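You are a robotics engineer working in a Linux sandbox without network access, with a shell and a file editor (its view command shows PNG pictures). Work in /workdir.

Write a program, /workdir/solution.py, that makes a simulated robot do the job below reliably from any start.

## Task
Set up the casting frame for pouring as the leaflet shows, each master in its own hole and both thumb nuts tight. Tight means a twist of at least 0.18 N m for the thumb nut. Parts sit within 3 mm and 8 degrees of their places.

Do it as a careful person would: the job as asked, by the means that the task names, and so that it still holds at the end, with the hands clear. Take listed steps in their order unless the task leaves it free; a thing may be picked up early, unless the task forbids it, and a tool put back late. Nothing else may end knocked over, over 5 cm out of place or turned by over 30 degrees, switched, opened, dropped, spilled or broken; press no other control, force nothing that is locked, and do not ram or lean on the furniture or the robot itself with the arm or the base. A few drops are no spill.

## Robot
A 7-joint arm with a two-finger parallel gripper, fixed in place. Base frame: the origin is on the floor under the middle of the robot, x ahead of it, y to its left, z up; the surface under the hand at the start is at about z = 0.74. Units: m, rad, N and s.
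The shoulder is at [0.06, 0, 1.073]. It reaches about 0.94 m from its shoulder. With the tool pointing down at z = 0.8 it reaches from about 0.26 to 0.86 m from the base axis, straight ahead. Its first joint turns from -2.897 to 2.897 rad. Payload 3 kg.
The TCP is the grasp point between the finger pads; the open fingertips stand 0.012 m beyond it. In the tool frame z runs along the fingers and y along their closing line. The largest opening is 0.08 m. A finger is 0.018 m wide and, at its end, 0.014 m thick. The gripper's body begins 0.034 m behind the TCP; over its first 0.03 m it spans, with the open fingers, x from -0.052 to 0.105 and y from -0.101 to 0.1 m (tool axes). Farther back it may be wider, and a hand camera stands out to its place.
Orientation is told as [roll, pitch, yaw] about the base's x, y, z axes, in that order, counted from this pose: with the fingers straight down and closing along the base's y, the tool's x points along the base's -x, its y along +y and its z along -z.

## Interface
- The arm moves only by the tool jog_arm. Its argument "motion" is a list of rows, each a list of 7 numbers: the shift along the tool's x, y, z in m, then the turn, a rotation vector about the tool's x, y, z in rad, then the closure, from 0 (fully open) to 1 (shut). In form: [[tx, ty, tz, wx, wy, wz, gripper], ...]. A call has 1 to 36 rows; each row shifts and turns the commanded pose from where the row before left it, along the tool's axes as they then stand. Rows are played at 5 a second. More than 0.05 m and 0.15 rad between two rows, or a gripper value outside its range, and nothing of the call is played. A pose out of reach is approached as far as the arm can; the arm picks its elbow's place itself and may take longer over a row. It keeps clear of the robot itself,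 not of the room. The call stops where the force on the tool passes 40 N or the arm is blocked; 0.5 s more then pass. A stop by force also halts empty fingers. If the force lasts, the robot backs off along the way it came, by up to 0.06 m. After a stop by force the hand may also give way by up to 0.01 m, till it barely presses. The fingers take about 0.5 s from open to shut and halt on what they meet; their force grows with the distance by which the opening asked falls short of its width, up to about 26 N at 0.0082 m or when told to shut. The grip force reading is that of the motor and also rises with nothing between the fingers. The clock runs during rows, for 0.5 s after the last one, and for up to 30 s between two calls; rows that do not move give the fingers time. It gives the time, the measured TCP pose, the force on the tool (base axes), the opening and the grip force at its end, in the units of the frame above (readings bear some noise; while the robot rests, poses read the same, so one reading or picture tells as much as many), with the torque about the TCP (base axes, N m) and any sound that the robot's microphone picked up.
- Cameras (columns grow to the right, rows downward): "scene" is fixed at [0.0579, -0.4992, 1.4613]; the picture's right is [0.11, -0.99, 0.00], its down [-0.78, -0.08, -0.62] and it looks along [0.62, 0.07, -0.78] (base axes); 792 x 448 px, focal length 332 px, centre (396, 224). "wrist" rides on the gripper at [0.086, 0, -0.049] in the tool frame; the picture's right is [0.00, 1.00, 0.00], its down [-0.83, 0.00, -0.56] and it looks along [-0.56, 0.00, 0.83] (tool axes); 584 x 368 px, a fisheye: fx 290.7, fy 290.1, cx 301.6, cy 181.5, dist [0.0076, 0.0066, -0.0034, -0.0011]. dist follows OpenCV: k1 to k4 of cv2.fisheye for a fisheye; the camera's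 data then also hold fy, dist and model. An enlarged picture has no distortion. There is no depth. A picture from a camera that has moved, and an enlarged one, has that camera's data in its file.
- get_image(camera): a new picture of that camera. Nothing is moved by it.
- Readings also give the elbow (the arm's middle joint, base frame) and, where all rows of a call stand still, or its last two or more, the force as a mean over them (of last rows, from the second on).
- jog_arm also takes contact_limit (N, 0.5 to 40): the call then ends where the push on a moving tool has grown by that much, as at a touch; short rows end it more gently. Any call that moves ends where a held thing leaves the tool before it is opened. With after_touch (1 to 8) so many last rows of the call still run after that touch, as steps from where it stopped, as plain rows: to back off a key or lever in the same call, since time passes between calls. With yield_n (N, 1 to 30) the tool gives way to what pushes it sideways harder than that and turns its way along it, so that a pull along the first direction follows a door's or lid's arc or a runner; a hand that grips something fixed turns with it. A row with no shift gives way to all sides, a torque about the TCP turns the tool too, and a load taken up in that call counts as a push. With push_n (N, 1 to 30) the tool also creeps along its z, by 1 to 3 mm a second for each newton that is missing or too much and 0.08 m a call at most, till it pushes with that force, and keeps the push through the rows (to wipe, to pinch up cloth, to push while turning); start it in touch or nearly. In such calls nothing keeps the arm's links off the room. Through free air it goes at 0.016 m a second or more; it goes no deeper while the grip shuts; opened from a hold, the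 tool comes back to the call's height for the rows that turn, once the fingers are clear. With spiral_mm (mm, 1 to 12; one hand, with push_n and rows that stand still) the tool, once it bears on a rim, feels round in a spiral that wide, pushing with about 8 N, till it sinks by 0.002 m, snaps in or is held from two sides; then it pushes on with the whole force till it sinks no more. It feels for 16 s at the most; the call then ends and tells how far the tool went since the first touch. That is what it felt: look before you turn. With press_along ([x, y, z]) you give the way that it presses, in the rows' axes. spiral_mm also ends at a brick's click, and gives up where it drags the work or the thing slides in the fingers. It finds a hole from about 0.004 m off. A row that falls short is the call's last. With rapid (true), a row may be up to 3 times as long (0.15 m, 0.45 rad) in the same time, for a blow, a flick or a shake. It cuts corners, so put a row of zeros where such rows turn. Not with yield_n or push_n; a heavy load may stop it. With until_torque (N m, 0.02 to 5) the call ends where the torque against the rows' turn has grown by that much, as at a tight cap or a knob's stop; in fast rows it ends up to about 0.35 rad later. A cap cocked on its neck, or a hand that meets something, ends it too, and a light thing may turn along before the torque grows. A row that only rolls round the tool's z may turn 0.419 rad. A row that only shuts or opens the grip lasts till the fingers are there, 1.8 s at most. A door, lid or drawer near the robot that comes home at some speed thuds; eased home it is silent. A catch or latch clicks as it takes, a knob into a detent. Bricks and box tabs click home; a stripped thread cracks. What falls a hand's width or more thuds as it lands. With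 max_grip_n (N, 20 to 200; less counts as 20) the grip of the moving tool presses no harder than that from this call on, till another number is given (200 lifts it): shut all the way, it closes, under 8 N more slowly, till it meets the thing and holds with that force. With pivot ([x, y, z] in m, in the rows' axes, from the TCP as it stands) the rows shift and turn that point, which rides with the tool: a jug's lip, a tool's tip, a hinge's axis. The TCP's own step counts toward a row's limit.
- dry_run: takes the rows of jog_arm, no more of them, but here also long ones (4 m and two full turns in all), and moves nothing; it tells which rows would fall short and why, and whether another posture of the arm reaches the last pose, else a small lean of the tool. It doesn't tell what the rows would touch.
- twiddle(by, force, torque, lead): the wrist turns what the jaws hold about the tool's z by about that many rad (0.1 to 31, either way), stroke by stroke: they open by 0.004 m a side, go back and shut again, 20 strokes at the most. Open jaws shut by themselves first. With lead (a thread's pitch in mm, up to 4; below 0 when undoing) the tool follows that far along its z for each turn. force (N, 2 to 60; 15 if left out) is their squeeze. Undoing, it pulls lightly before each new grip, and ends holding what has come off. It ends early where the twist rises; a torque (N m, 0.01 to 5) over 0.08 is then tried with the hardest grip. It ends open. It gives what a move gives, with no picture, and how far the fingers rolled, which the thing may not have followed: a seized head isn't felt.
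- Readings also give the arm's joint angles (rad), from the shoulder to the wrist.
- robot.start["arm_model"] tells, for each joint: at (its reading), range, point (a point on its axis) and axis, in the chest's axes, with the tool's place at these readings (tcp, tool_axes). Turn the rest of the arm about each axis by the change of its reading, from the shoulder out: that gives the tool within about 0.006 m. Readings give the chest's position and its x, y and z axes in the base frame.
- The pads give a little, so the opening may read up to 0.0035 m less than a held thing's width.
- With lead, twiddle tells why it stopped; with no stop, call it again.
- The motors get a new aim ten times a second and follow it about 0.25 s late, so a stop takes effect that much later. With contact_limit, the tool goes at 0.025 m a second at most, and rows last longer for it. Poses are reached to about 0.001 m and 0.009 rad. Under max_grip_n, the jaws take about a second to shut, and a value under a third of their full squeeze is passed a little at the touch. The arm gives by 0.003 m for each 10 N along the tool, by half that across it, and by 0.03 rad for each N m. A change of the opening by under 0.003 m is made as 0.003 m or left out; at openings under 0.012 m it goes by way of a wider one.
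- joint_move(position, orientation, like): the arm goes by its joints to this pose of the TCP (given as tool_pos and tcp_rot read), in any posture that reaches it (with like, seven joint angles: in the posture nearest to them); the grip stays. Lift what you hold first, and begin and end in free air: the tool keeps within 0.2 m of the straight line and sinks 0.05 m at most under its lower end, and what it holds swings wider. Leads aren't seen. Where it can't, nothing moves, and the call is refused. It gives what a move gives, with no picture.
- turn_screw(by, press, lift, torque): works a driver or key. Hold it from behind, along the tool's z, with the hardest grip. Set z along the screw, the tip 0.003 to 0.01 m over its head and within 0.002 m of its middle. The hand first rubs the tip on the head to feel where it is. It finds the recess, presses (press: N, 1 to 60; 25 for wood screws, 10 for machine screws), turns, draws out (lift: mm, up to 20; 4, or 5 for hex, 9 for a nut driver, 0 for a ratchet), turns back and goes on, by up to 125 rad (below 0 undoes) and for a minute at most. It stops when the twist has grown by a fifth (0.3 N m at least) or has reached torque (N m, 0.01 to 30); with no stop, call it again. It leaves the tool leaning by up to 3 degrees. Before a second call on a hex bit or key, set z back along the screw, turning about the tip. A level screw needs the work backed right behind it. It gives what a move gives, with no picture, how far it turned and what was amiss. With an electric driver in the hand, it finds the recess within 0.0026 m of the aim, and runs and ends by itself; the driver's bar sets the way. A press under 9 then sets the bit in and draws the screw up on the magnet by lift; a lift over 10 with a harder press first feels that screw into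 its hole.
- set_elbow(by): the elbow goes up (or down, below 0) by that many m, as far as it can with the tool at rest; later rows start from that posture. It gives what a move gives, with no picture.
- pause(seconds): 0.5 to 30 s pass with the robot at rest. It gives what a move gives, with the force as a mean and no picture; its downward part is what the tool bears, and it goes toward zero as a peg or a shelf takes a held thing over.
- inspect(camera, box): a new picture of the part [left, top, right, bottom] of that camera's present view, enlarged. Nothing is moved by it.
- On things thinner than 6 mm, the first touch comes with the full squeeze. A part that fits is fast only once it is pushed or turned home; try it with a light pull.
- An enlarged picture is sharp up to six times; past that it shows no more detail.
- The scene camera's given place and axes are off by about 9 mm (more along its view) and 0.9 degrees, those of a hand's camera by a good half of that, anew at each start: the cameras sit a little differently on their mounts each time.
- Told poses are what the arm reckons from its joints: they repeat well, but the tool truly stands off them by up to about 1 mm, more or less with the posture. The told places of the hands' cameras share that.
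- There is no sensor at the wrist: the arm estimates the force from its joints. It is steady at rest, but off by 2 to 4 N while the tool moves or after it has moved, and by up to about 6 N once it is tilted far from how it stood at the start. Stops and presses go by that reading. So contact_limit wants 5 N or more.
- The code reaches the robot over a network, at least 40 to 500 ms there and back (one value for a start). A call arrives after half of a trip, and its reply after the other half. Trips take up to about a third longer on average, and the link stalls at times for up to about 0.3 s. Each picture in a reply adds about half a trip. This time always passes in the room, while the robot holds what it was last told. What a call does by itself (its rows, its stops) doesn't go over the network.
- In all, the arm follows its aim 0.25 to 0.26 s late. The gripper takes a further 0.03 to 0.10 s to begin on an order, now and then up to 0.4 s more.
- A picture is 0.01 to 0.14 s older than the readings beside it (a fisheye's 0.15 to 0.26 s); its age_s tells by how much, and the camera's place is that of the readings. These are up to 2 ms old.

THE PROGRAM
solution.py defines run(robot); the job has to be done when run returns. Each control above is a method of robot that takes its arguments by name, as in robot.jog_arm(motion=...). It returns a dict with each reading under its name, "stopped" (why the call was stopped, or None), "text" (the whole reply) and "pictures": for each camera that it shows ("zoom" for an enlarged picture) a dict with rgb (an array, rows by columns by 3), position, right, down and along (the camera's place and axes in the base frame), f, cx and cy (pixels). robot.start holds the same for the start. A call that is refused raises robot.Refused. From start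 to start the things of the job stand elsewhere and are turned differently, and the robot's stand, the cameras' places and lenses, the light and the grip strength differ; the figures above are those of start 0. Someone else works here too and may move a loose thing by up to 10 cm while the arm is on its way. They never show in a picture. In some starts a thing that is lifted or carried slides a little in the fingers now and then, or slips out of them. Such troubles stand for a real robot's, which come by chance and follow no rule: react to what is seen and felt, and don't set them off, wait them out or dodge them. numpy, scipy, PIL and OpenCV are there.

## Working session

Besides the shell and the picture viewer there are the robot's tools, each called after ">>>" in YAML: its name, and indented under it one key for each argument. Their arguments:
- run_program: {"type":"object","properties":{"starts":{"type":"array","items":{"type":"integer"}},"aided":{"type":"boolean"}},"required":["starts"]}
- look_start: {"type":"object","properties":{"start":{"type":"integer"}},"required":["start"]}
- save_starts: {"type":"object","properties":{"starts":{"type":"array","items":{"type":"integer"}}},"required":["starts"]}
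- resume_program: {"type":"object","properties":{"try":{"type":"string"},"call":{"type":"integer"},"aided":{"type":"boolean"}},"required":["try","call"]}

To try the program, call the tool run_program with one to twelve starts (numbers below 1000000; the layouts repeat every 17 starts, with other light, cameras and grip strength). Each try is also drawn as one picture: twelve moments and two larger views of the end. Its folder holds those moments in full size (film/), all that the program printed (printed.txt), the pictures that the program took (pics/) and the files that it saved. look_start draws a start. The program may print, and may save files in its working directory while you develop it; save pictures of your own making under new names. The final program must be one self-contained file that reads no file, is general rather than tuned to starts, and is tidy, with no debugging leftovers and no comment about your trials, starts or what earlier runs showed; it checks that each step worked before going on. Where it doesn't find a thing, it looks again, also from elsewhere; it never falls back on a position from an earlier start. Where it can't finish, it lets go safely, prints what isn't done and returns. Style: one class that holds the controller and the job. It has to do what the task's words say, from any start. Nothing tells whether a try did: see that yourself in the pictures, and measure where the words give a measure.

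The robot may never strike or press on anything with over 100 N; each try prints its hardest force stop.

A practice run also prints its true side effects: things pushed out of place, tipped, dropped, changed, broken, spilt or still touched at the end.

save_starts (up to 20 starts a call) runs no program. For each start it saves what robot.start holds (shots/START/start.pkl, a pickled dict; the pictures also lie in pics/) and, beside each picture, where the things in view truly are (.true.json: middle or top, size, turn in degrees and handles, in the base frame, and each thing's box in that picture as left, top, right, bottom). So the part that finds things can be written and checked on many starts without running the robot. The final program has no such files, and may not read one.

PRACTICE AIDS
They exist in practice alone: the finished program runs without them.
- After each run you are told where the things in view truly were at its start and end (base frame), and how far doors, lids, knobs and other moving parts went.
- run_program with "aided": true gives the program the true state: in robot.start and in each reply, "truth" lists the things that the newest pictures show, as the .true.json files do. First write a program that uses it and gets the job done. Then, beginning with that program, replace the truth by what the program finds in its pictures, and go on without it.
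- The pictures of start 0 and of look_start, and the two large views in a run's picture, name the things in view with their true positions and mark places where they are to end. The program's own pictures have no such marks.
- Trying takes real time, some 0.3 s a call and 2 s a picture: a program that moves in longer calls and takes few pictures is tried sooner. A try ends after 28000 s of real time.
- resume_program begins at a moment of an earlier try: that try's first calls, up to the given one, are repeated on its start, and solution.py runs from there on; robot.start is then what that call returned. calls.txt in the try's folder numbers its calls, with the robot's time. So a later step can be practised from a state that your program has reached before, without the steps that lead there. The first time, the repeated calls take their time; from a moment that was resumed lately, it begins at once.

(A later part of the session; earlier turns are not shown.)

```bash
cd /workdir && cat dev/harness.py dev/x_exp.py dev/plans.py dev/mk.sh dev/off.py dev/sh.py dev/t22.py build.sh
```

```text
import pickle, time, sys, traceback, functools
LOG = open('log.txt', 'w'); DEPTH = [0]; COUNT = [0]; T0 = time.time()
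np.set_printoptions(precision=1, suppress=True, linewidth=200)
def ps(T): return 'None' if T is None else '[%.1f %.1f %.1f y%.1f t%.1f]' % (*(T[:3, 3] * 1e3), np.degrees(yaw_of(T)), np.degrees(tilt_of(T)))
def log(s, *a): print('%6.1f #%d' % (s.reading.get('time_s', 0), s.robot.n), ' ' * DEPTH[0], *a, file=LOG, flush=True)
def state(s): return dict(mount=s.mount, gains=s.gains, table=s.table, plate=s.plate, leaflet=s.leaflet, offset=s.offset.copy(), closure=s.closure, in_hand=s.in_hand,
    held=None if s.held is None else [p is s.held for p in s.parts].index(True), parts=[{k: v for k, v in vars(p).items() if k != 'kind'} for p in s.parts], n=s.robot.n,
    gripped=s.gripped, contact=s.contact, plate_drawn=s.plate_drawn, unsure=s.unsure, tight=s.tight, reviewed=s.reviewed)
class Proxy:
    def __init__(self, r): self.r = r; self.n = 0; self.start = r.start; self.Refused = r.Refused; self.truth = {}
    def __getattr__(self, k):
        def f(**kw):
            self.n += 1; out = getattr(self.r, k)(**kw); self.truth = out.get('truth', self.truth)
            if out.get('stopped') or 'until_torque' in kw or k in ('twiddle', 'set_elbow', 'joint_move') or out.get('sound') or 'sound' in out.get('text', ''):
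                print('%6.1f #%d' % (out.get('time_s', 0), self.n), '      !', k, (out.get('stopped') or '')[:60], ' '.join(l for l in out['text'].split('\n') if l.split(':')[0] in ('fingers rolled', 'force', 'wrist_torque', 'width') or 'sound' in l or 'heard' in l or (k == 'joint_move' and 'joint' in l)), file=LOG, flush=True)
            return out
        return f
class Dev(FrameSetter):
    def snap(self, *a):
        v = super().snap(*a); COUNT[0] += 1; f = sys._getframe(1); tag = f.f_code.co_name
        while tag in ('look_from', 'close_ups', 'wrapped', '<listcomp>'): f = f.f_back; tag = f.f_code.co_name
        d = dict(vars(v)); d['maps'] = {}; d['rgb'] = cv2.imencode('.png', v.rgb)[1]; d['state'] = state(self); d['truth'] = self.robot.truth
        pickle.dump(d, open(f'v_{COUNT[0]:03d}_{tag.replace("_", "")}.pkl', 'wb')); v.id = COUNT[0]; return v
def wrap_method(name, show):
    base = getattr(FrameSetter, name)
    def wrapped(s, *a, **k):
        if name in ('advance', 'empty_hand', 'plan_placing', 'tighten_nuts', 'review'): pickle.dump({**state(s), 'bare': s.bare, 'raised': s.raised}, open(f'state_{s.robot.n:04d}_{name}.pkl', 'wb'))
        if name in ('tighten_nuts', 'review', 'stand_clear'): log(s, '=====', name)
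        if name in ('advance', 'twist_nut') and time.time() - T0 > BUDGET: raise Unfinished('the time for this trial is up')
        if name == 'advance': log(s, '=====', a[0].name, 'move', a[0].moves, [p is a[0] for p in s.parts].index(True), 'real %.0f' % (time.time() - T0))
        try: r = base(s, *a, **k)
        except Setback as e:
            if not getattr(e, 'seen', 0): log(s, 'SETBACK in', name, e); e.seen = 1
            raise
        t = show(s, r, *a, **k)
        if t is not None: log(s, name, t)
        return r
    setattr(Dev, name, wrapped)
def rel(s, p):
    if p.pose is None: return 'None'
    return ps(inverse(s.nearest_twin(p.kind, s.plate @ p.place, p.pose)) @ p.pose)
def grasp_text(g): return 'at %s pitch %.0f w %.1f' % (g.tool[:3, 3] * 1e3, np.degrees(np.arccos(min(1, -g.tool[2, 2]))), g.width * 1e3)
def hand_text(s): return '%s %s' % (s.in_hand[:3, 3] * 1e3, np.degrees(turn_of(FINGERS_DOWN @ s.in_hand)))
def truth_text(s, p):
    c = carry(p.pose, p.kind.middle); T = [t for t in s.robot.truth or [] if p.name in t['name'].replace('locating', '')]
    if not T: return ''
    t = min(T, key=lambda t: norm(np.array(t['centre']) - c))
    return ' TRUE d%s tilt %s vs %.0f' % ((np.array(t['centre']) - c) @ s.tool()[:3, :3] * 1e3, t['tilt'], np.degrees(tilt_of(p.pose)))
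def nut_truth(s): return ' TRUE ' + str([(t['name'][:5], t['foot_top_z'][0], t['tilt'], t['yaw']) for t in s.robot.truth or [] if t['name'] in ('thumb nut', 'clamp bar', 'casting plate')])
def final_truth(s): return ' '.join('%s %s' % (p.name, rel(s, p)) for p in s.parts if p.done and p.step > 1)
caller = lambda: sys._getframe(3).f_code.co_name
SHOW = dict(
    advance=lambda *a: None, tighten_nuts=lambda *a: None, review=lambda s, r: [p.name for p in s.parts if not p.done and p.step < s.reviewed + 1], stand_clear=lambda s, r: final_truth(s), empty_hand=lambda s, r, *a: '', rake=lambda s, r, t, p, o: '%s pull %s force %s' % (ps(t @ FINGERS_DOWN), p * 1e3, s.reading['force']),
    calibrate=lambda s, r, v: '%s n%d mount %s %s plate %s' % (r, len(v), s.mount[:3, 3] * 1e3, turn_of(s.mount) * 1e3, ps(s.plate)),
    spot_parts=lambda s, r, v: 'leaflet %s missing %s' % (ps(s.leaflet), [p.name for p in s.parts if p.pose is None]),
    fit_anew=lambda s, r, sh, v, *a: None if caller() == 'spot_parts' else 'v%d %s %.2f' % (v[0].id, ps(r[0]), r[1]),
    fit=lambda s, r, sh, v, c, st, *a, **k: 'v%d %.2f moved %s' % (v[0].id, r[1], ps(inverse(st) @ r[0])) if caller() in ('pick', 'measure_held', 'track_plate', 'review', 'sight_nut') else None,
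    fit_plate=lambda s, r, v, st, *a: 'v%d %.2f moved %s' % (v[0].id, r[1], ps(inverse(st) @ r[0])) if caller() == 'track_plate' else None,
    is_home=lambda s, r, p: '%s %s' % (r, rel(s, p)) if norm((s.plate @ p.place - p.pose)[:3, 3]) < .05 else None,
    plan_placing=lambda s, r, *a: r and '%s goal %s' % (grasp_text(r[0]), ps(r[1])), plan_parking=lambda s, r, p, *a: '%s %s' % (p.name, r and '%s goal %s' % (grasp_text(r[0]), ps(r[1]))),
    pick=lambda s, r, p, g: 'width %.1f force %s %s' % (s.reading['width'] * 1e3, s.reading['force'], hand_text(s)),
    measure_held=lambda s, r: hand_text(s) + truth_text(s, s.held),
    lower=lambda s, r, g, *a: '%s miss %s' % (r, (s.tool() - g)[:3, 3] * 1e3),
    insert=lambda s, r, g: rel(s, s.held), set_down=lambda s, r, g: '', twist_nut=lambda s, r: r, sight_nut=lambda s, r, p: rel(s, p) + nut_truth(s), change_posture=lambda s, r, g: '',
    travel=lambda s, r, g: None if norm((s.tool() - g)[:3, 3]) < .003 else 'miss %s %s' % ((s.tool() - g)[:3, 3] * 1e3, s.reading['joint angles']),
    rise=lambda s, r, b: None if s.held is None else '%.1f' % (b * 1e3))
for name, show in SHOW.items():
    if hasattr(FrameSetter, name): wrap_method(name, show)
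def restore(s, d):
    for k, v in d.items():
        if k not in ('parts', 'held', 'n'): setattr(s, k, v)
    for p, q in zip(s.parts, d['parts']): vars(p).update(q)
    s.held = None if d['held'] is None else s.parts[d['held']]
def run(robot):
    pickle.dump(dict(robot.start), open('start.pkl', 'wb'))
    s = Dev(Proxy(robot))
    try: main(s)
    except Exception: traceback.print_exc(file=LOG); LOG.flush(); raise
    pickle.dump({**state(s), 'bare': s.bare, 'raised': s.raised}, open('state_end.pkl', 'wb')); log(s, 'END real %.0f' % (time.time() - T0))
def main(s): s.work()
MOST_SETBACKS, MOST_MOVES = 7, 9
BUDGET = 3000

def layout_of(s):
    t = [t for t in s.robot.start['truth'] if 'plate' in t['name']][0]
    return min(LAYOUTS, key=lambda k: norm(np.array(LAYOUTS[k][:2]) - t['centre'][:2]) + abs(LAYOUTS[k][2] - t['yaw']) * 1e-3)
EXP = SimpleNamespace(skip=(), drop=(), tighten=True, over=0.0)
def proceed_some(self):
    if self.unsure:
        self.empty_hand(); self.survey(); self.unsure = False
    part = next((part for part in self.parts if not part.done and part.kind.family not in EXP.skip and part.name not in EXP.skip and getattr(part, 'noway', 0) < 2 and part.moves < 12), None)
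    if part is None and not EXP.tighten: return True
    progress = len(STEPS) + self.tight if part is None else part.step
    if progress > max(self.reviewed, 2 * ('master' in EXP.skip)):
        self.review(); self.reviewed = progress
    elif part is not None:
        try: self.advance(part)
        except Setback as e:
            part.noway = getattr(part, 'noway', 0) + ('no way' in str(e)); raise
    elif not self.tight: self.tighten_nuts()
    else: return True
    return False
Dev.proceed = proceed_some
plain_insert = Dev.insert
def dropping_insert(self, goal):
    part = self.held
    if (part.name in EXP.drop or part.kind.family in EXP.drop) and not getattr(part, 'dropped', 0):
        part.dropped = 1; self.withdraw(); k = [p is part for p in self.parts].index(True)
        here = self.tool(); there = goal @ inverse(self.in_hand)
        if EXP.over: self.travel(pose(np.r_[(there - here)[:2, 3] * EXP.over, 0]) @ here)
        self.move([self.tool() @ pose(turn=(0.2 * np.cos(k), 0.3 * np.sin(k + 1), 0))], rest=1)
        log(self, 'DROPPING', part.name); self.set_opening(0.08); self.set_opening(0); self.check_hold()
    return plain_insert(self, goal)
Dev.insert = dropping_insert
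MOST_SETBACKS, MOST_MOVES = 25, 14
def main(s):
    vars(EXP).update(PLANS.get(layout_of(s), {})); log(s, 'EXP', layout_of(s), EXP)
    s.work()
PLANS = {5: dict(skip=('master',), drop=('wall', 'bar', 'nut')), 8: dict(skip=('wall', 'bar', 'nut', 'mushroom', 'pawn'), tighten=False, drop=('master',))}
cd /workdir; cat dev/layouts.py dev/plans.py dev/x_exp.py > dev/x_all.py; ./build.sh dev dev/x_all.py; date
import os; os.environ['OPENBLAS_NUM_THREADS']='1'
import glob,pickle,time,sys
exec(compile(''.join(open(f).read() for f in sorted(glob.glob('/workdir/src/*.py'))),'core','exec'),globals())
np.set_printoptions(precision=2,suppress=True,linewidth=180)
def V(run,tag):
    out=[]
    for f in sorted(glob.glob(f'/workdir/runs/{run}/v_*_{tag}.pkl')):
        d=pickle.load(open(f,'rb')); d['rgb']=cv2.imdecode(d['rgb'],1); d['maps']={}; d['file']=f; out.append(SimpleNamespace(**d))
    return out
def S(run):
    class R: start=pickle.load(open(f'/workdir/runs/{run}/start.pkl','rb'))
    s=FrameSetter(R); s.balance(V(run,'survey')); s.truth=pickle.load(open(f'/workdir/runs/{run}/truth.pkl','rb')); return s
def tpose(t): return upright((*t['centre'][:2],t['foot_top_z'][0]),np.radians(t['yaw']))
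def cal(run):
    s=S(run); s.plate=tpose([t for t in s.truth if 'plate' in t['name']][0]); s.true_plate=s.plate; s.ok=s.calibrate(V(run,'plate')); return s
def kindname(t):
    n=t['name']; return 'cone' if 'cone' in n else n.replace(' master','')
def draw(s,v,shape,T,col=(0,255,255),im=None):
    im=np.ascontiguousarray(v.rgb[...,::-1]) if im is None else im
    for q in s.outline(v,shape.pieces if hasattr(shape,'pieces') else shape,T)[2]: cv2.circle(im,tuple(map(int,np.round(q*4))),3,col,-1,shift=2)
    return im
from mont import mont
def restore(s,d):
    for k,v in d.items():
        if k not in('parts','held','n'): setattr(s,k,v)
    for p,q in zip(s.parts,d['parts']): vars(p).update(q)
    s.held=None if d['held'] is None else s.parts[d['held']]
def L(run,n):
    """setter in the state of picture n, and that view"""
    class R: start=pickle.load(open(f'/workdir/runs/{run}/start.pkl','rb'))
    f=glob.glob(f'/workdir/runs/{run}/v_{n:03d}_*.pkl')[0]; d=pickle.load(open(f,'rb')); d['rgb']=cv2.imdecode(d['rgb'],1); d['maps']={}; d['id']=n; d['tag']=f.split('_')[-1][:-4]
    s=FrameSetter(R); restore(s,d['state']); return s,SimpleNamespace(**d)
def ST(run,name):
    class R: start=pickle.load(open(f'/workdir/runs/{run}/start.pkl','rb'))
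    s=FrameSetter(R); restore(s,pickle.load(open(sorted(glob.glob(f'/workdir/runs/{run}/state_{name}*.pkl'))[0],'rb'))); return s
def ps(T): return 'None' if T is None else '[%.1f %.1f %.1f y%.1f t%.1f]' % (*(T[:3, 3] * 1e3), np.degrees(yaw_of(T)), np.degrees(tilt_of(T)))
# sh.py run cols size n... : pictures with the believed poses drawn in
from off import *
a=sys.argv[1:]; ims=[]
for n in a[3:]:
    s,v=L(a[0],int(n)); im=np.ascontiguousarray(v.rgb[...,::-1])
    for p in s.parts:
        T=v.tool@s.in_hand if p is s.held else p.pose
        if T is not None: draw(s,v,p.kind,T,(0,255,255) if p is not s.held else (255,0,255),im)
    im=np.ascontiguousarray(im[::-1,::-1]); cv2.putText(im,f'{n} {v.tag}',(5,25),0,0.9,(255,255,255),2); ims.append(im)
mont(ims,'../m.png',int(a[1]),False,int(a[2]) or None)
# survey offline: t22.py run[:first picture] ...
from off import *
ims=[]; TAG=os.environ.get("TAG","survey")
for a in sys.argv[1:]:
    run,_,n0=a.partition(':'); fs=sorted(glob.glob(f'../runs/{run}/v_*_{TAG}.pkl')); ids=[int(f.split('_')[-2]) for f in fs]; ids=[i for i in ids if i>=int(n0 or 0)][:10]
    s,_=L(run,ids[-1]); vs=[L(run,i)[1] for i in ids]; s.held=None; s.balance(vs); t0=time.time(); before=s.plate
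    if os.environ.get('MOVE'): s.move_plate(shifted(before,[.05,-.06,0])@upright((0,0,0),.2))
    s.follow_plate(vs); print(a,'plate',ps(inverse(before)@s.plate)); s.spot_parts(vs)
    T={(t['name'],tuple(t['centre'])):t for v in vs for t in v.truth or []}.values(); out=[]
    for p in s.parts:
        if p.done: continue
        if p.pose is None: out.append(p.name+' MISSING'); continue
        c=carry(p.pose,p.kind.middle); ts=[t for t in T if kindname(t)==p.name]
        if ts:
            t=min(ts,key=lambda t:norm(t['centre']-c)); d=norm(t['centre']-c)*1e3; dt=abs(np.degrees(tilt_of(p.pose))-t['tilt'])
            if d>4 or dt>8: out.append('%s off %.0f tilt %.0f'%(p.name,d,dt))
    print('  %.0fs'%(time.time()-t0),out)
    im=np.dstack([s.raised*255,s.bare*110,s.in_workspace(GRID)*70]).astype(np.uint8)[90:435,150:380]; ims.append(cv2.resize(im.transpose(1,0,2)[::-1,::-1],None,fx=2,fy=2,interpolation=0))
mont(ims,'../m.png',3,False,None)
#!/bin/sh
# ./build.sh final | dev [extra.py]
cd /workdir
if [ "$1" = final ]; then cat src/*.py > solution.py; else cat src/*.py dev/harness.py $2 > solution.py; fi
python3 -m py_compile solution.py && wc -l solution.py
```

```bash
cd /workdir/dev && python3 sh.py 019_start5 3 600 60 61 62 220 221 222 234 235 236; nproc; free -g
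```

```text
2
               total        used        free      shared  buff/cache   available
Mem:               3           0           3           0           0           3
Swap:              0           0           0
```

View /workdir/m.png

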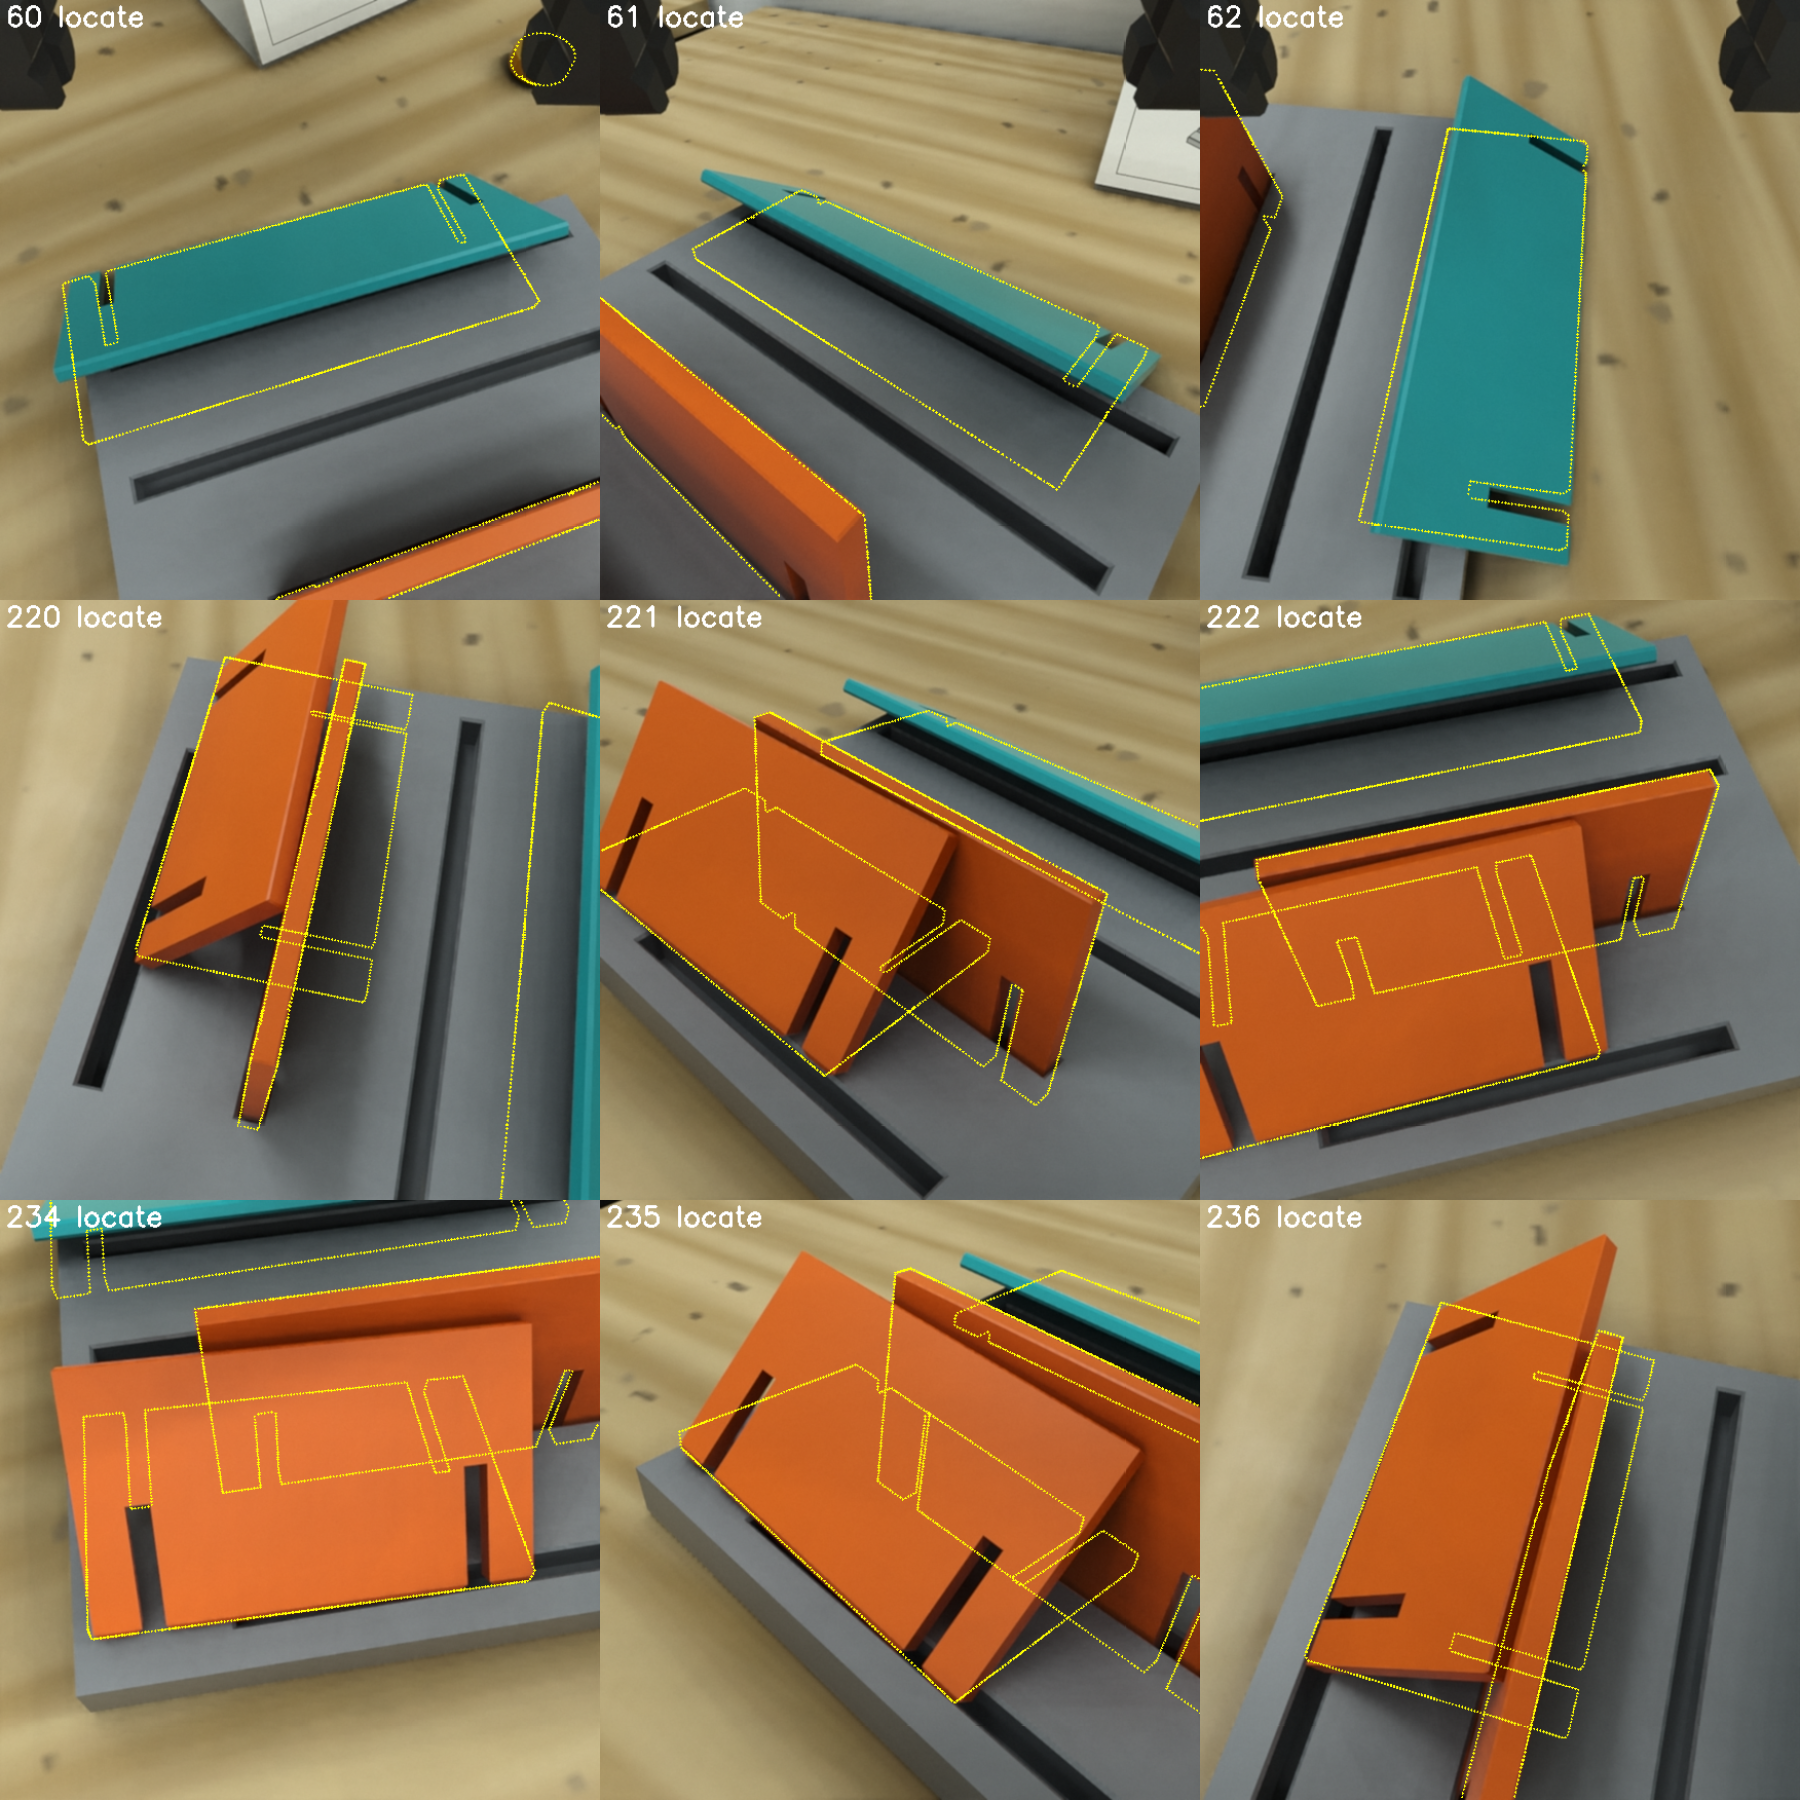

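```bash
cd /workdir && mkdir -p bak/c8_0 && cp src/*.py bak/c8_0/ && ./build.sh dev
```

```text
1828 solution.py
```

>>> run_program:
  starts: [200,201,202,203]

```text
start 200: the program ran to its end; ended at 2070 s after 1091 calls; force stops 0; side effects: none; picture: runs/020_start200/film.png
truly, at the start (base frame, m): casting plate middle [0.676, -0.02, 0.794], turned 1.0 degrees; locating cone middle [0.417, -0.141, 0.754], turned -150.0 degrees; owl master middle [0.476, -0.336, 0.77], turned -102.0 degrees; cat master middle [0.606, -0.159, 0.768], turned 109.0 degrees; rabbit master middle [0.691, -0.141, 0.767], turned -4.0 degrees; penguin master middle [0.5, -0.225, 0.767], turned -172.0 degrees; mushroom master middle [0.775, -0.15, 0.765], turned -152.0 degrees; pawn master middle [0.509, -0.007, 0.769], turned 36.0 degrees; locating cone middle [0.694, -0.184, 0.754], turned 125.0 degrees; long wall middle [0.712, 0.268, 0.782], turned -94.0 degrees; short wall middle [0.616, 0.274, 0.782], turned -94.0 degrees; long wall middle [0.76, 0.265, 0.782], turned -94.0 degrees; short wall middle [0.664, 0.271, 0.782], turned -94.0 degrees; clamp bar middle [0.805, -0.389, 0.746], turned 49.0 degrees; thumb nut middle [0.525, -0.149, 0.747], turned 13.0 degrees; thumb nut middle [0.777, -0.218, 0.747], turned -70.0 degrees
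truly, at the end (base frame, m): casting plate middle [0.674, -0.018, 0.794], turned 1.0 degrees; locating cone middle [0.728, 0.003, 0.764], turned 28.0 degrees; owl master middle [0.657, -0.039, 0.779], turned 1.0 degrees; cat master middle [0.695, -0.036, 0.777], turned 0.0 degrees; rabbit master middle [0.729, -0.035, 0.776], turned 1.0 degrees; penguin master middle [0.62, 0.002, 0.777], turned 2.0 degrees; mushroom master middle [0.657, 0.002, 0.774], turned 2.0 degrees; pawn master middle [0.692, 0.003, 0.779], turned 36.0 degrees; locating cone middle [0.621, -0.039, 0.764], turned 82.0 degrees; long wall middle [0.675, -0.062, 0.785], turned -179.0 degrees; short wall middle [0.596, -0.018, 0.785], turned -89.0 degrees; long wall middle [0.674, 0.028, 0.785], turned -179.0 degrees; short wall middle [0.753, -0.016, 0.785], turned -89.0 degrees; clamp bar middle [0.674, -0.017, 0.827], turned 1.0 degrees; thumb nut middle [0.78, -0.016, 0.84], turned -40.0 degrees; thumb nut middle [0.568, -0.019, 0.84], turned -107.0 degrees
Trying again: the cone slipped out of the fingers.
Trying again: the cone slipped out of the fingers.
Trying again: the thumb nut does not come free.
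Trying again: the arm was stopped: stopped in row 3: the held thing left the tool; the commanded pose is now the measured one.
Trying again: the thumb nut slipped out of the fingers.
The casting frame is set up.

start 201: the program ran to its end; ended at 1765 s after 869 calls; force stops 0; side effects: none; picture: runs/020_start201/film.png
truly, at the start (base frame, m): casting plate middle [0.67, -0.035, 0.794], turned -89.0 degrees; locating cone middle [0.776, -0.112, 0.754], turned 45.0 degrees; owl master middle [0.797, -0.187, 0.77], turned -37.0 degrees; cat master middle [0.469, -0.145, 0.768], turned 74.0 degrees; rabbit master middle [0.54, -0.467, 0.767], turned -61.0 degrees; penguin master middle [0.737, -0.223, 0.767], turned 44.0 degrees; mushroom master middle [0.766, -0.281, 0.765], turned -170.0 degrees; pawn master middle [0.679, -0.456, 0.769], turned -173.0 degrees; locating cone middle [0.538, -0.147, 0.754], turned -59.0 degrees; long wall middle [0.678, 0.269, 0.782], turned -119.0 degrees; short wall middle [0.594, 0.316, 0.782], turned -119.0 degrees; long wall middle [0.719, 0.245, 0.782], turned -119.0 degrees; short wall middle [0.636, 0.292, 0.782], turned -119.0 degrees; clamp bar middle [0.766, -0.432, 0.746], turned -102.0 degrees; thumb nut middle [0.45, -0.004, 0.747], turned -59.0 degrees; thumb nut middle [0.449, -0.075, 0.747], turned -58.0 degrees
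truly, at the end (base frame, m): casting plate middle [0.669, -0.034, 0.794], turned -89.0 degrees; owl master middle [0.648, -0.017, 0.779], turned -87.0 degrees; cat master middle [0.651, -0.055, 0.777], turned -87.0 degrees; rabbit master middle [0.652, -0.089, 0.776], turned -91.0 degrees; penguin master middle [0.689, 0.02, 0.777], turned -89.0 degrees; mushroom master middle [0.689, -0.017, 0.774], turned -90.0 degrees; pawn master middle [0.689, -0.052, 0.779], turned -86.0 degrees; locating cone middle [0.648, 0.019, 0.764], turned -37.0 degrees; long wall middle [0.714, -0.034, 0.785], turned -89.0 degrees; short wall middle [0.67, -0.113, 0.785], turned -179.0 degrees; long wall middle [0.624, -0.035, 0.785], turned -89.0 degrees; short wall middle [0.668, 0.045, 0.785], turned -179.0 degrees; clamp bar middle [0.67, -0.035, 0.827], turned 91.0 degrees; thumb nut middle [0.671, -0.14, 0.84], turned -104.0 degrees; thumb nut middle [0.668, 0.072, 0.84], turned -64.0 degrees; casting frame leaflet middle [0.953, -0.103, 0.873], turned -91.0 degrees
Trying again: the thumb nut has been moved.
The casting frame is set up.

start 202: the program ran to its end; ended at 1842 s after 902 calls; force stops 0; side effects: none; picture: runs/020_start202/film.png
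truly, at the start (base frame, m): casting plate middle [0.625, -0.065, 0.794], turned -9.0 degrees; locating cone middle [0.408, -0.277, 0.754], turned 35.0 degrees; owl master middle [0.547, -0.483, 0.77], turned 131.0 degrees; cat master middle [0.603, -0.474, 0.768], turned -30.0 degrees; rabbit master middle [0.44, -0.18, 0.767], turned 66.0 degrees; penguin master middle [0.781, -0.238, 0.767], turned 106.0 degrees; mushroom master middle [0.794, -0.367, 0.765], turned -153.0 degrees; pawn master middle [0.509, -0.189, 0.769], turned 72.0 degrees; locating cone middle [0.435, -0.068, 0.754], turned 130.0 degrees; long wall middle [0.678, 0.195, 0.782], turned -74.0 degrees; short wall middle [0.586, 0.169, 0.782], turned -74.0 degrees; long wall middle [0.725, 0.208, 0.782], turned -74.0 degrees; short wall middle [0.632, 0.182, 0.782], turned -74.0 degrees; clamp bar middle [0.715, -0.325, 0.746], turned -90.0 degrees; thumb nut middle [0.462, 0.075, 0.747], turned -101.0 degrees; thumb nut middle [0.793, -0.005, 0.747], turned -31.0 degrees
truly, at the end (base frame, m): casting plate middle [0.621, -0.066, 0.794], turned -9.0 degrees; locating cone middle [0.564, -0.077, 0.764], turned -64.0 degrees; owl master middle [0.6, -0.083, 0.779], turned -9.0 degrees; cat master middle [0.637, -0.087, 0.777], turned -9.0 degrees; rabbit master middle [0.671, -0.092, 0.776], turned -8.0 degrees; penguin master middle [0.571, -0.037, 0.777], turned -8.0 degrees; mushroom master middle [0.607, -0.043, 0.774], turned -11.0 degrees; pawn master middle [0.642, -0.049, 0.779], turned 84.0 degrees; locating cone middle [0.677, -0.054, 0.764], turned 108.0 degrees; long wall middle [0.628, -0.021, 0.785], turned 171.0 degrees; short wall middle [0.699, -0.078, 0.785], turned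 -99.0 degrees; long wall middle [0.613, -0.11, 0.785], turned 171.0 degrees; short wall middle [0.543, -0.053, 0.785], turned -99.0 degrees; clamp bar middle [0.621, -0.066, 0.827], turned -9.0 degrees; thumb nut middle [0.725, -0.082, 0.84], turned -151.0 degrees; thumb nut middle [0.516, -0.049, 0.84], turned -95.0 degrees
Trying again: the hand has no room with the penguin as it is held.
The casting frame is set up.

start 203: the program ran to its end; ended at 2098 s after 979 calls; force stops 0; side effects: none; picture: runs/020_start203/film.png
truly, at the start (base frame, m): casting plate middle [0.464, 0.54, 0.794], turned -38.0 degrees; locating cone middle [0.493, 0.298, 0.754], turned -111.0 degrees; owl master middle [0.546, 0.14, 0.77], turned -53.0 degrees; cat master middle [0.762, 0.388, 0.768], turned 173.0 degrees; rabbit master middle [0.605, 0.406, 0.767], turned -172.0 degrees; penguin master middle [0.767, 0.502, 0.767], turned 142.0 degrees; mushroom master middle [0.702, 0.129, 0.765], turned 176.0 degrees; pawn master middle [0.54, 0.622, 0.769], turned -134.0 degrees; locating cone middle [0.387, 0.332, 0.754], turned -28.0 degrees; long wall middle [0.242, 0.717, 0.782], turned -39.0 degrees; short wall middle [0.182, 0.643, 0.782], turned -39.0 degrees; long wall middle [0.273, 0.754, 0.782], turned -39.0 degrees; short wall middle [0.212, 0.68, 0.782], turned -39.0 degrees; clamp bar middle [0.735, 0.346, 0.746], turned -45.0 degrees; thumb nut middle [0.305, 0.42, 0.747], turned 161.0 degrees; thumb nut middle [0.408, 0.226, 0.747], turned 17.0 degrees
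truly, at the end (base frame, m): casting plate middle [0.462, 0.539, 0.794], turned -39.0 degrees; locating cone middle [0.407, 0.557, 0.764], turned -91.0 degrees; owl master middle [0.435, 0.534, 0.779], turned -39.0 degrees; cat master middle [0.466, 0.512, 0.777], turned -38.0 degrees; rabbit master middle [0.493, 0.491, 0.776], turned -41.0 degrees; penguin master middle [0.433, 0.589, 0.777], turned -38.0 degrees; mushroom master middle [0.461, 0.565, 0.774], turned -39.0 degrees; pawn master middle [0.488, 0.543, 0.779], turned -87.0 degrees; locating cone middle [0.517, 0.521, 0.764], turned -16.0 degrees; long wall middle [0.49, 0.574, 0.785], turned -39.0 degrees; short wall middle [0.523, 0.49, 0.785], turned -129.0 degrees; long wall middle [0.433, 0.504, 0.785], turned -39.0 degrees; short wall middle [0.4, 0.589, 0.785], turned -129.0 degrees; clamp bar middle [0.462, 0.539, 0.827], turned 142.0 degrees; thumb nut middle [0.379, 0.605, 0.84], turned 131.0 degrees; thumb nut middle [0.545, 0.473, 0.84], turned 8.0 degrees
Trying again: there is no way to grasp the long wall.
Trying again: there is no way to grasp the long wall.
The casting frame is set up.
```

```bash
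cd /workdir && for r in 200 201 202 203; do echo == $r; cut -c1-200 runs/020_start$r/log.txt | grep -n "SETBACK\|rake\|plan_parking\|END\|twist_nut\|=====  *tighten\|stand_clear\|travel miss\|change_posture"; done
```

```text
== 200
12: 117.4 #59  SETBACK in travel the cone slipped out of the fingers
18: 174.0 #87  plan_parking cone None
20: 183.8 #93  plan_parking cat at [ 0.  -3.5 48.7] pitch 0 w 13.5 goal [436.0 -474.0 739.1 y60.0 t0.0]
31: 229.7 #119  plan_parking cone at [ 2.   9.3 10.9] pitch 83 w 19.7 goal [473.2 267.5 740.8 y-2.1 t35.0]
36: 261.2 #130  SETBACK in travel the cone slipped out of the fingers
42: 317.2 #158  plan_parking cone at [ 0.5  9.4 21. ] pitch 90 w 19.7 goal [474.7 270.5 742.0 y-15.5 t35.0]
53: 383.0 #186  plan_parking cone at [-2.   8.5 18.9] pitch 69 w 19.7 goal [460.9 401.1 739.5 y-29.7 t12.0]
205: 864.1 #483  travel miss [-0.9  1.  -3.3] [0.209, 0.545, -0.29, 1.89, 0.204, 0.735, -0.211]
373:1212.8 #706  plan_parking clamp bar None
375:1233.4 #715  rake [822.5 -402.9 761.1 y-41.5 t35.0] pull [-42.7  37.8   0. ] force [-0.2, 1.3, 0.5]
434:1418.3 #836  SETBACK in pick the thumb nut does not come free
445:1476.0 #875  SETBACK in travel the arm was stopped: stopped in row 3: the held thing left the tool; the commanded pose is now the measured one
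446:1477.6 #876  SETBACK in empty_hand the thumb nut slipped out of the fingers
482:1571.8 #941  ===== tighten_nuts
515:1921.3 #1001  twist_nut True
520:1947.9 #1017  twist_nut True
525:1973.9 #1033  twist_nut True
530:2002.0 #1049  twist_nut True
535:2027.4 #1065  twist_nut True
540:2055.5 #1081  twist_nut True
552:2066.6 #1088  ===== stand_clear
554:2070.3 #1091  stand_clear long wall [-0.6 -0.5 -0.1 y0.1 t0.1] long wall [-0.5 0.3 0.1 y0.0 t0.1] short wall [-0.3 0.6 1.1 y0.0 t1.0] short wall [0.4 -0.1 0.3 y0.4 t0.3] clamp bar [-0.6 0.1 -0.2 y0.2 
555:2070.3 #1091  END real 2227
== 201
312: 922.4 #526  plan_parking clamp bar None
314: 944.1 #535  rake [788.2 -437.1 757.1 y-11.9 t24.0] pull [-55.8  11.7   0. ] force [-0.1, 3.4, 1.7]
356:1072.0 #609  SETBACK in pick the thumb nut has been moved
422:1245.1 #719  ===== tighten_nuts
455:1602.4 #779  twist_nut True
460:1631.4 #795  twist_nut True
465:1660.0 #811  twist_nut True
470:1689.9 #827  twist_nut True
475:1720.2 #843  twist_nut True
480:1749.0 #859  twist_nut True
498:1760.6 #866  ===== stand_clear
500:1765.0 #869  stand_clear long wall [0.1 0.5 0.2 y-0.0 t0.1] long wall [0.2 -4.3 1.8 y-0.0 t3.9] short wall [0.0 0.4 0.0 y0.1 t0.2] short wall [0.5 -0.6 -0.8 y0.1 t0.3] clamp bar [0.4 0.4 -0.2 y0.1 t0.
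501:1765.0 #869  END real 1914
== 202
56: 263.7 #135  SETBACK in insert the hand has no room with the penguin as it is held
57: 266.4 #136  plan_parking penguin at [ 3.8  2.3 27.2] pitch 13 w 25.8 goal [424.0 318.0 738.7 y30.0 t0.0]
64: 290.5 #148  travel miss [2.2 0.6 3.1] [-0.913, 0.099, 0.082, 2.178, -0.009, 1.079, 0.003]
377:1135.6 #628  plan_parking thumb nut at [ 1.8  0.5 19.3] pitch 12 w 29.9 goal [588.0 426.0 738.7 y45.0 t0.0]
456:1326.5 #752  ===== tighten_nuts
489:1677.3 #812  twist_nut False
494:1709.1 #828  twist_nut False
499:1738.9 #844  twist_nut True
504:1767.4 #860  twist_nut True
509:1796.3 #876  twist_nut True
514:1826.5 #892  twist_nut True
526:1837.9 #899  ===== stand_clear
528:1842.2 #902  stand_clear long wall [-0.7 -1.0 0.7 y0.0 t0.4] long wall [-0.5 0.2 0.7 y-0.0 t0.2] short wall [-0.0 0.6 0.3 y0.2 t0.6] short wall [-0.1 -1.5 -0.2 y0.0 t1.1] clamp bar [-0.4 -0.0 0.3 y0.1
529:1842.2 #902  END real 2079
== 203
66: 318.0 #157  plan_parking penguin at [-0.2  3.6 29.2] pitch 35 w 30.4 goal [624.0 14.0 739.0 y150.0 t0.0]
393:1284.6 #669  plan_parking long wall None
394:1284.6 #669  SETBACK in advance there is no way to grasp the long wall
462:1494.6 #789  ===== tighten_nuts
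495:1858.0 #849  twist_nut True
500:1891.4 #865  twist_nut True
505:1921.8 #881  twist_nut True
510:1952.0 #897  twist_nut True
515:1982.3 #913  twist_nut True
520:2012.7 #929  twist_nut True
541:2034.8 #942  plan_parking long wall None
542:2034.8 #942  SETBACK in advance there is no way to grasp the long wall
552:2093.6 #976  ===== stand_clear
554:2098.0 #979  stand_clear long wall [-0.9 0.4 1.2 y-0.1 t0.8] long wall [-0.9 1.2 1.4 y0.0 t0.8] short wall [0.5 0.6 0.0 y0.1 t0.4] short wall [-0.1 -1.2 0.7 y-0.1 t0.1] clamp bar [0.8 -0.6 1.1 y0.2 t0
555:2098.0 #979  END real 2237
```

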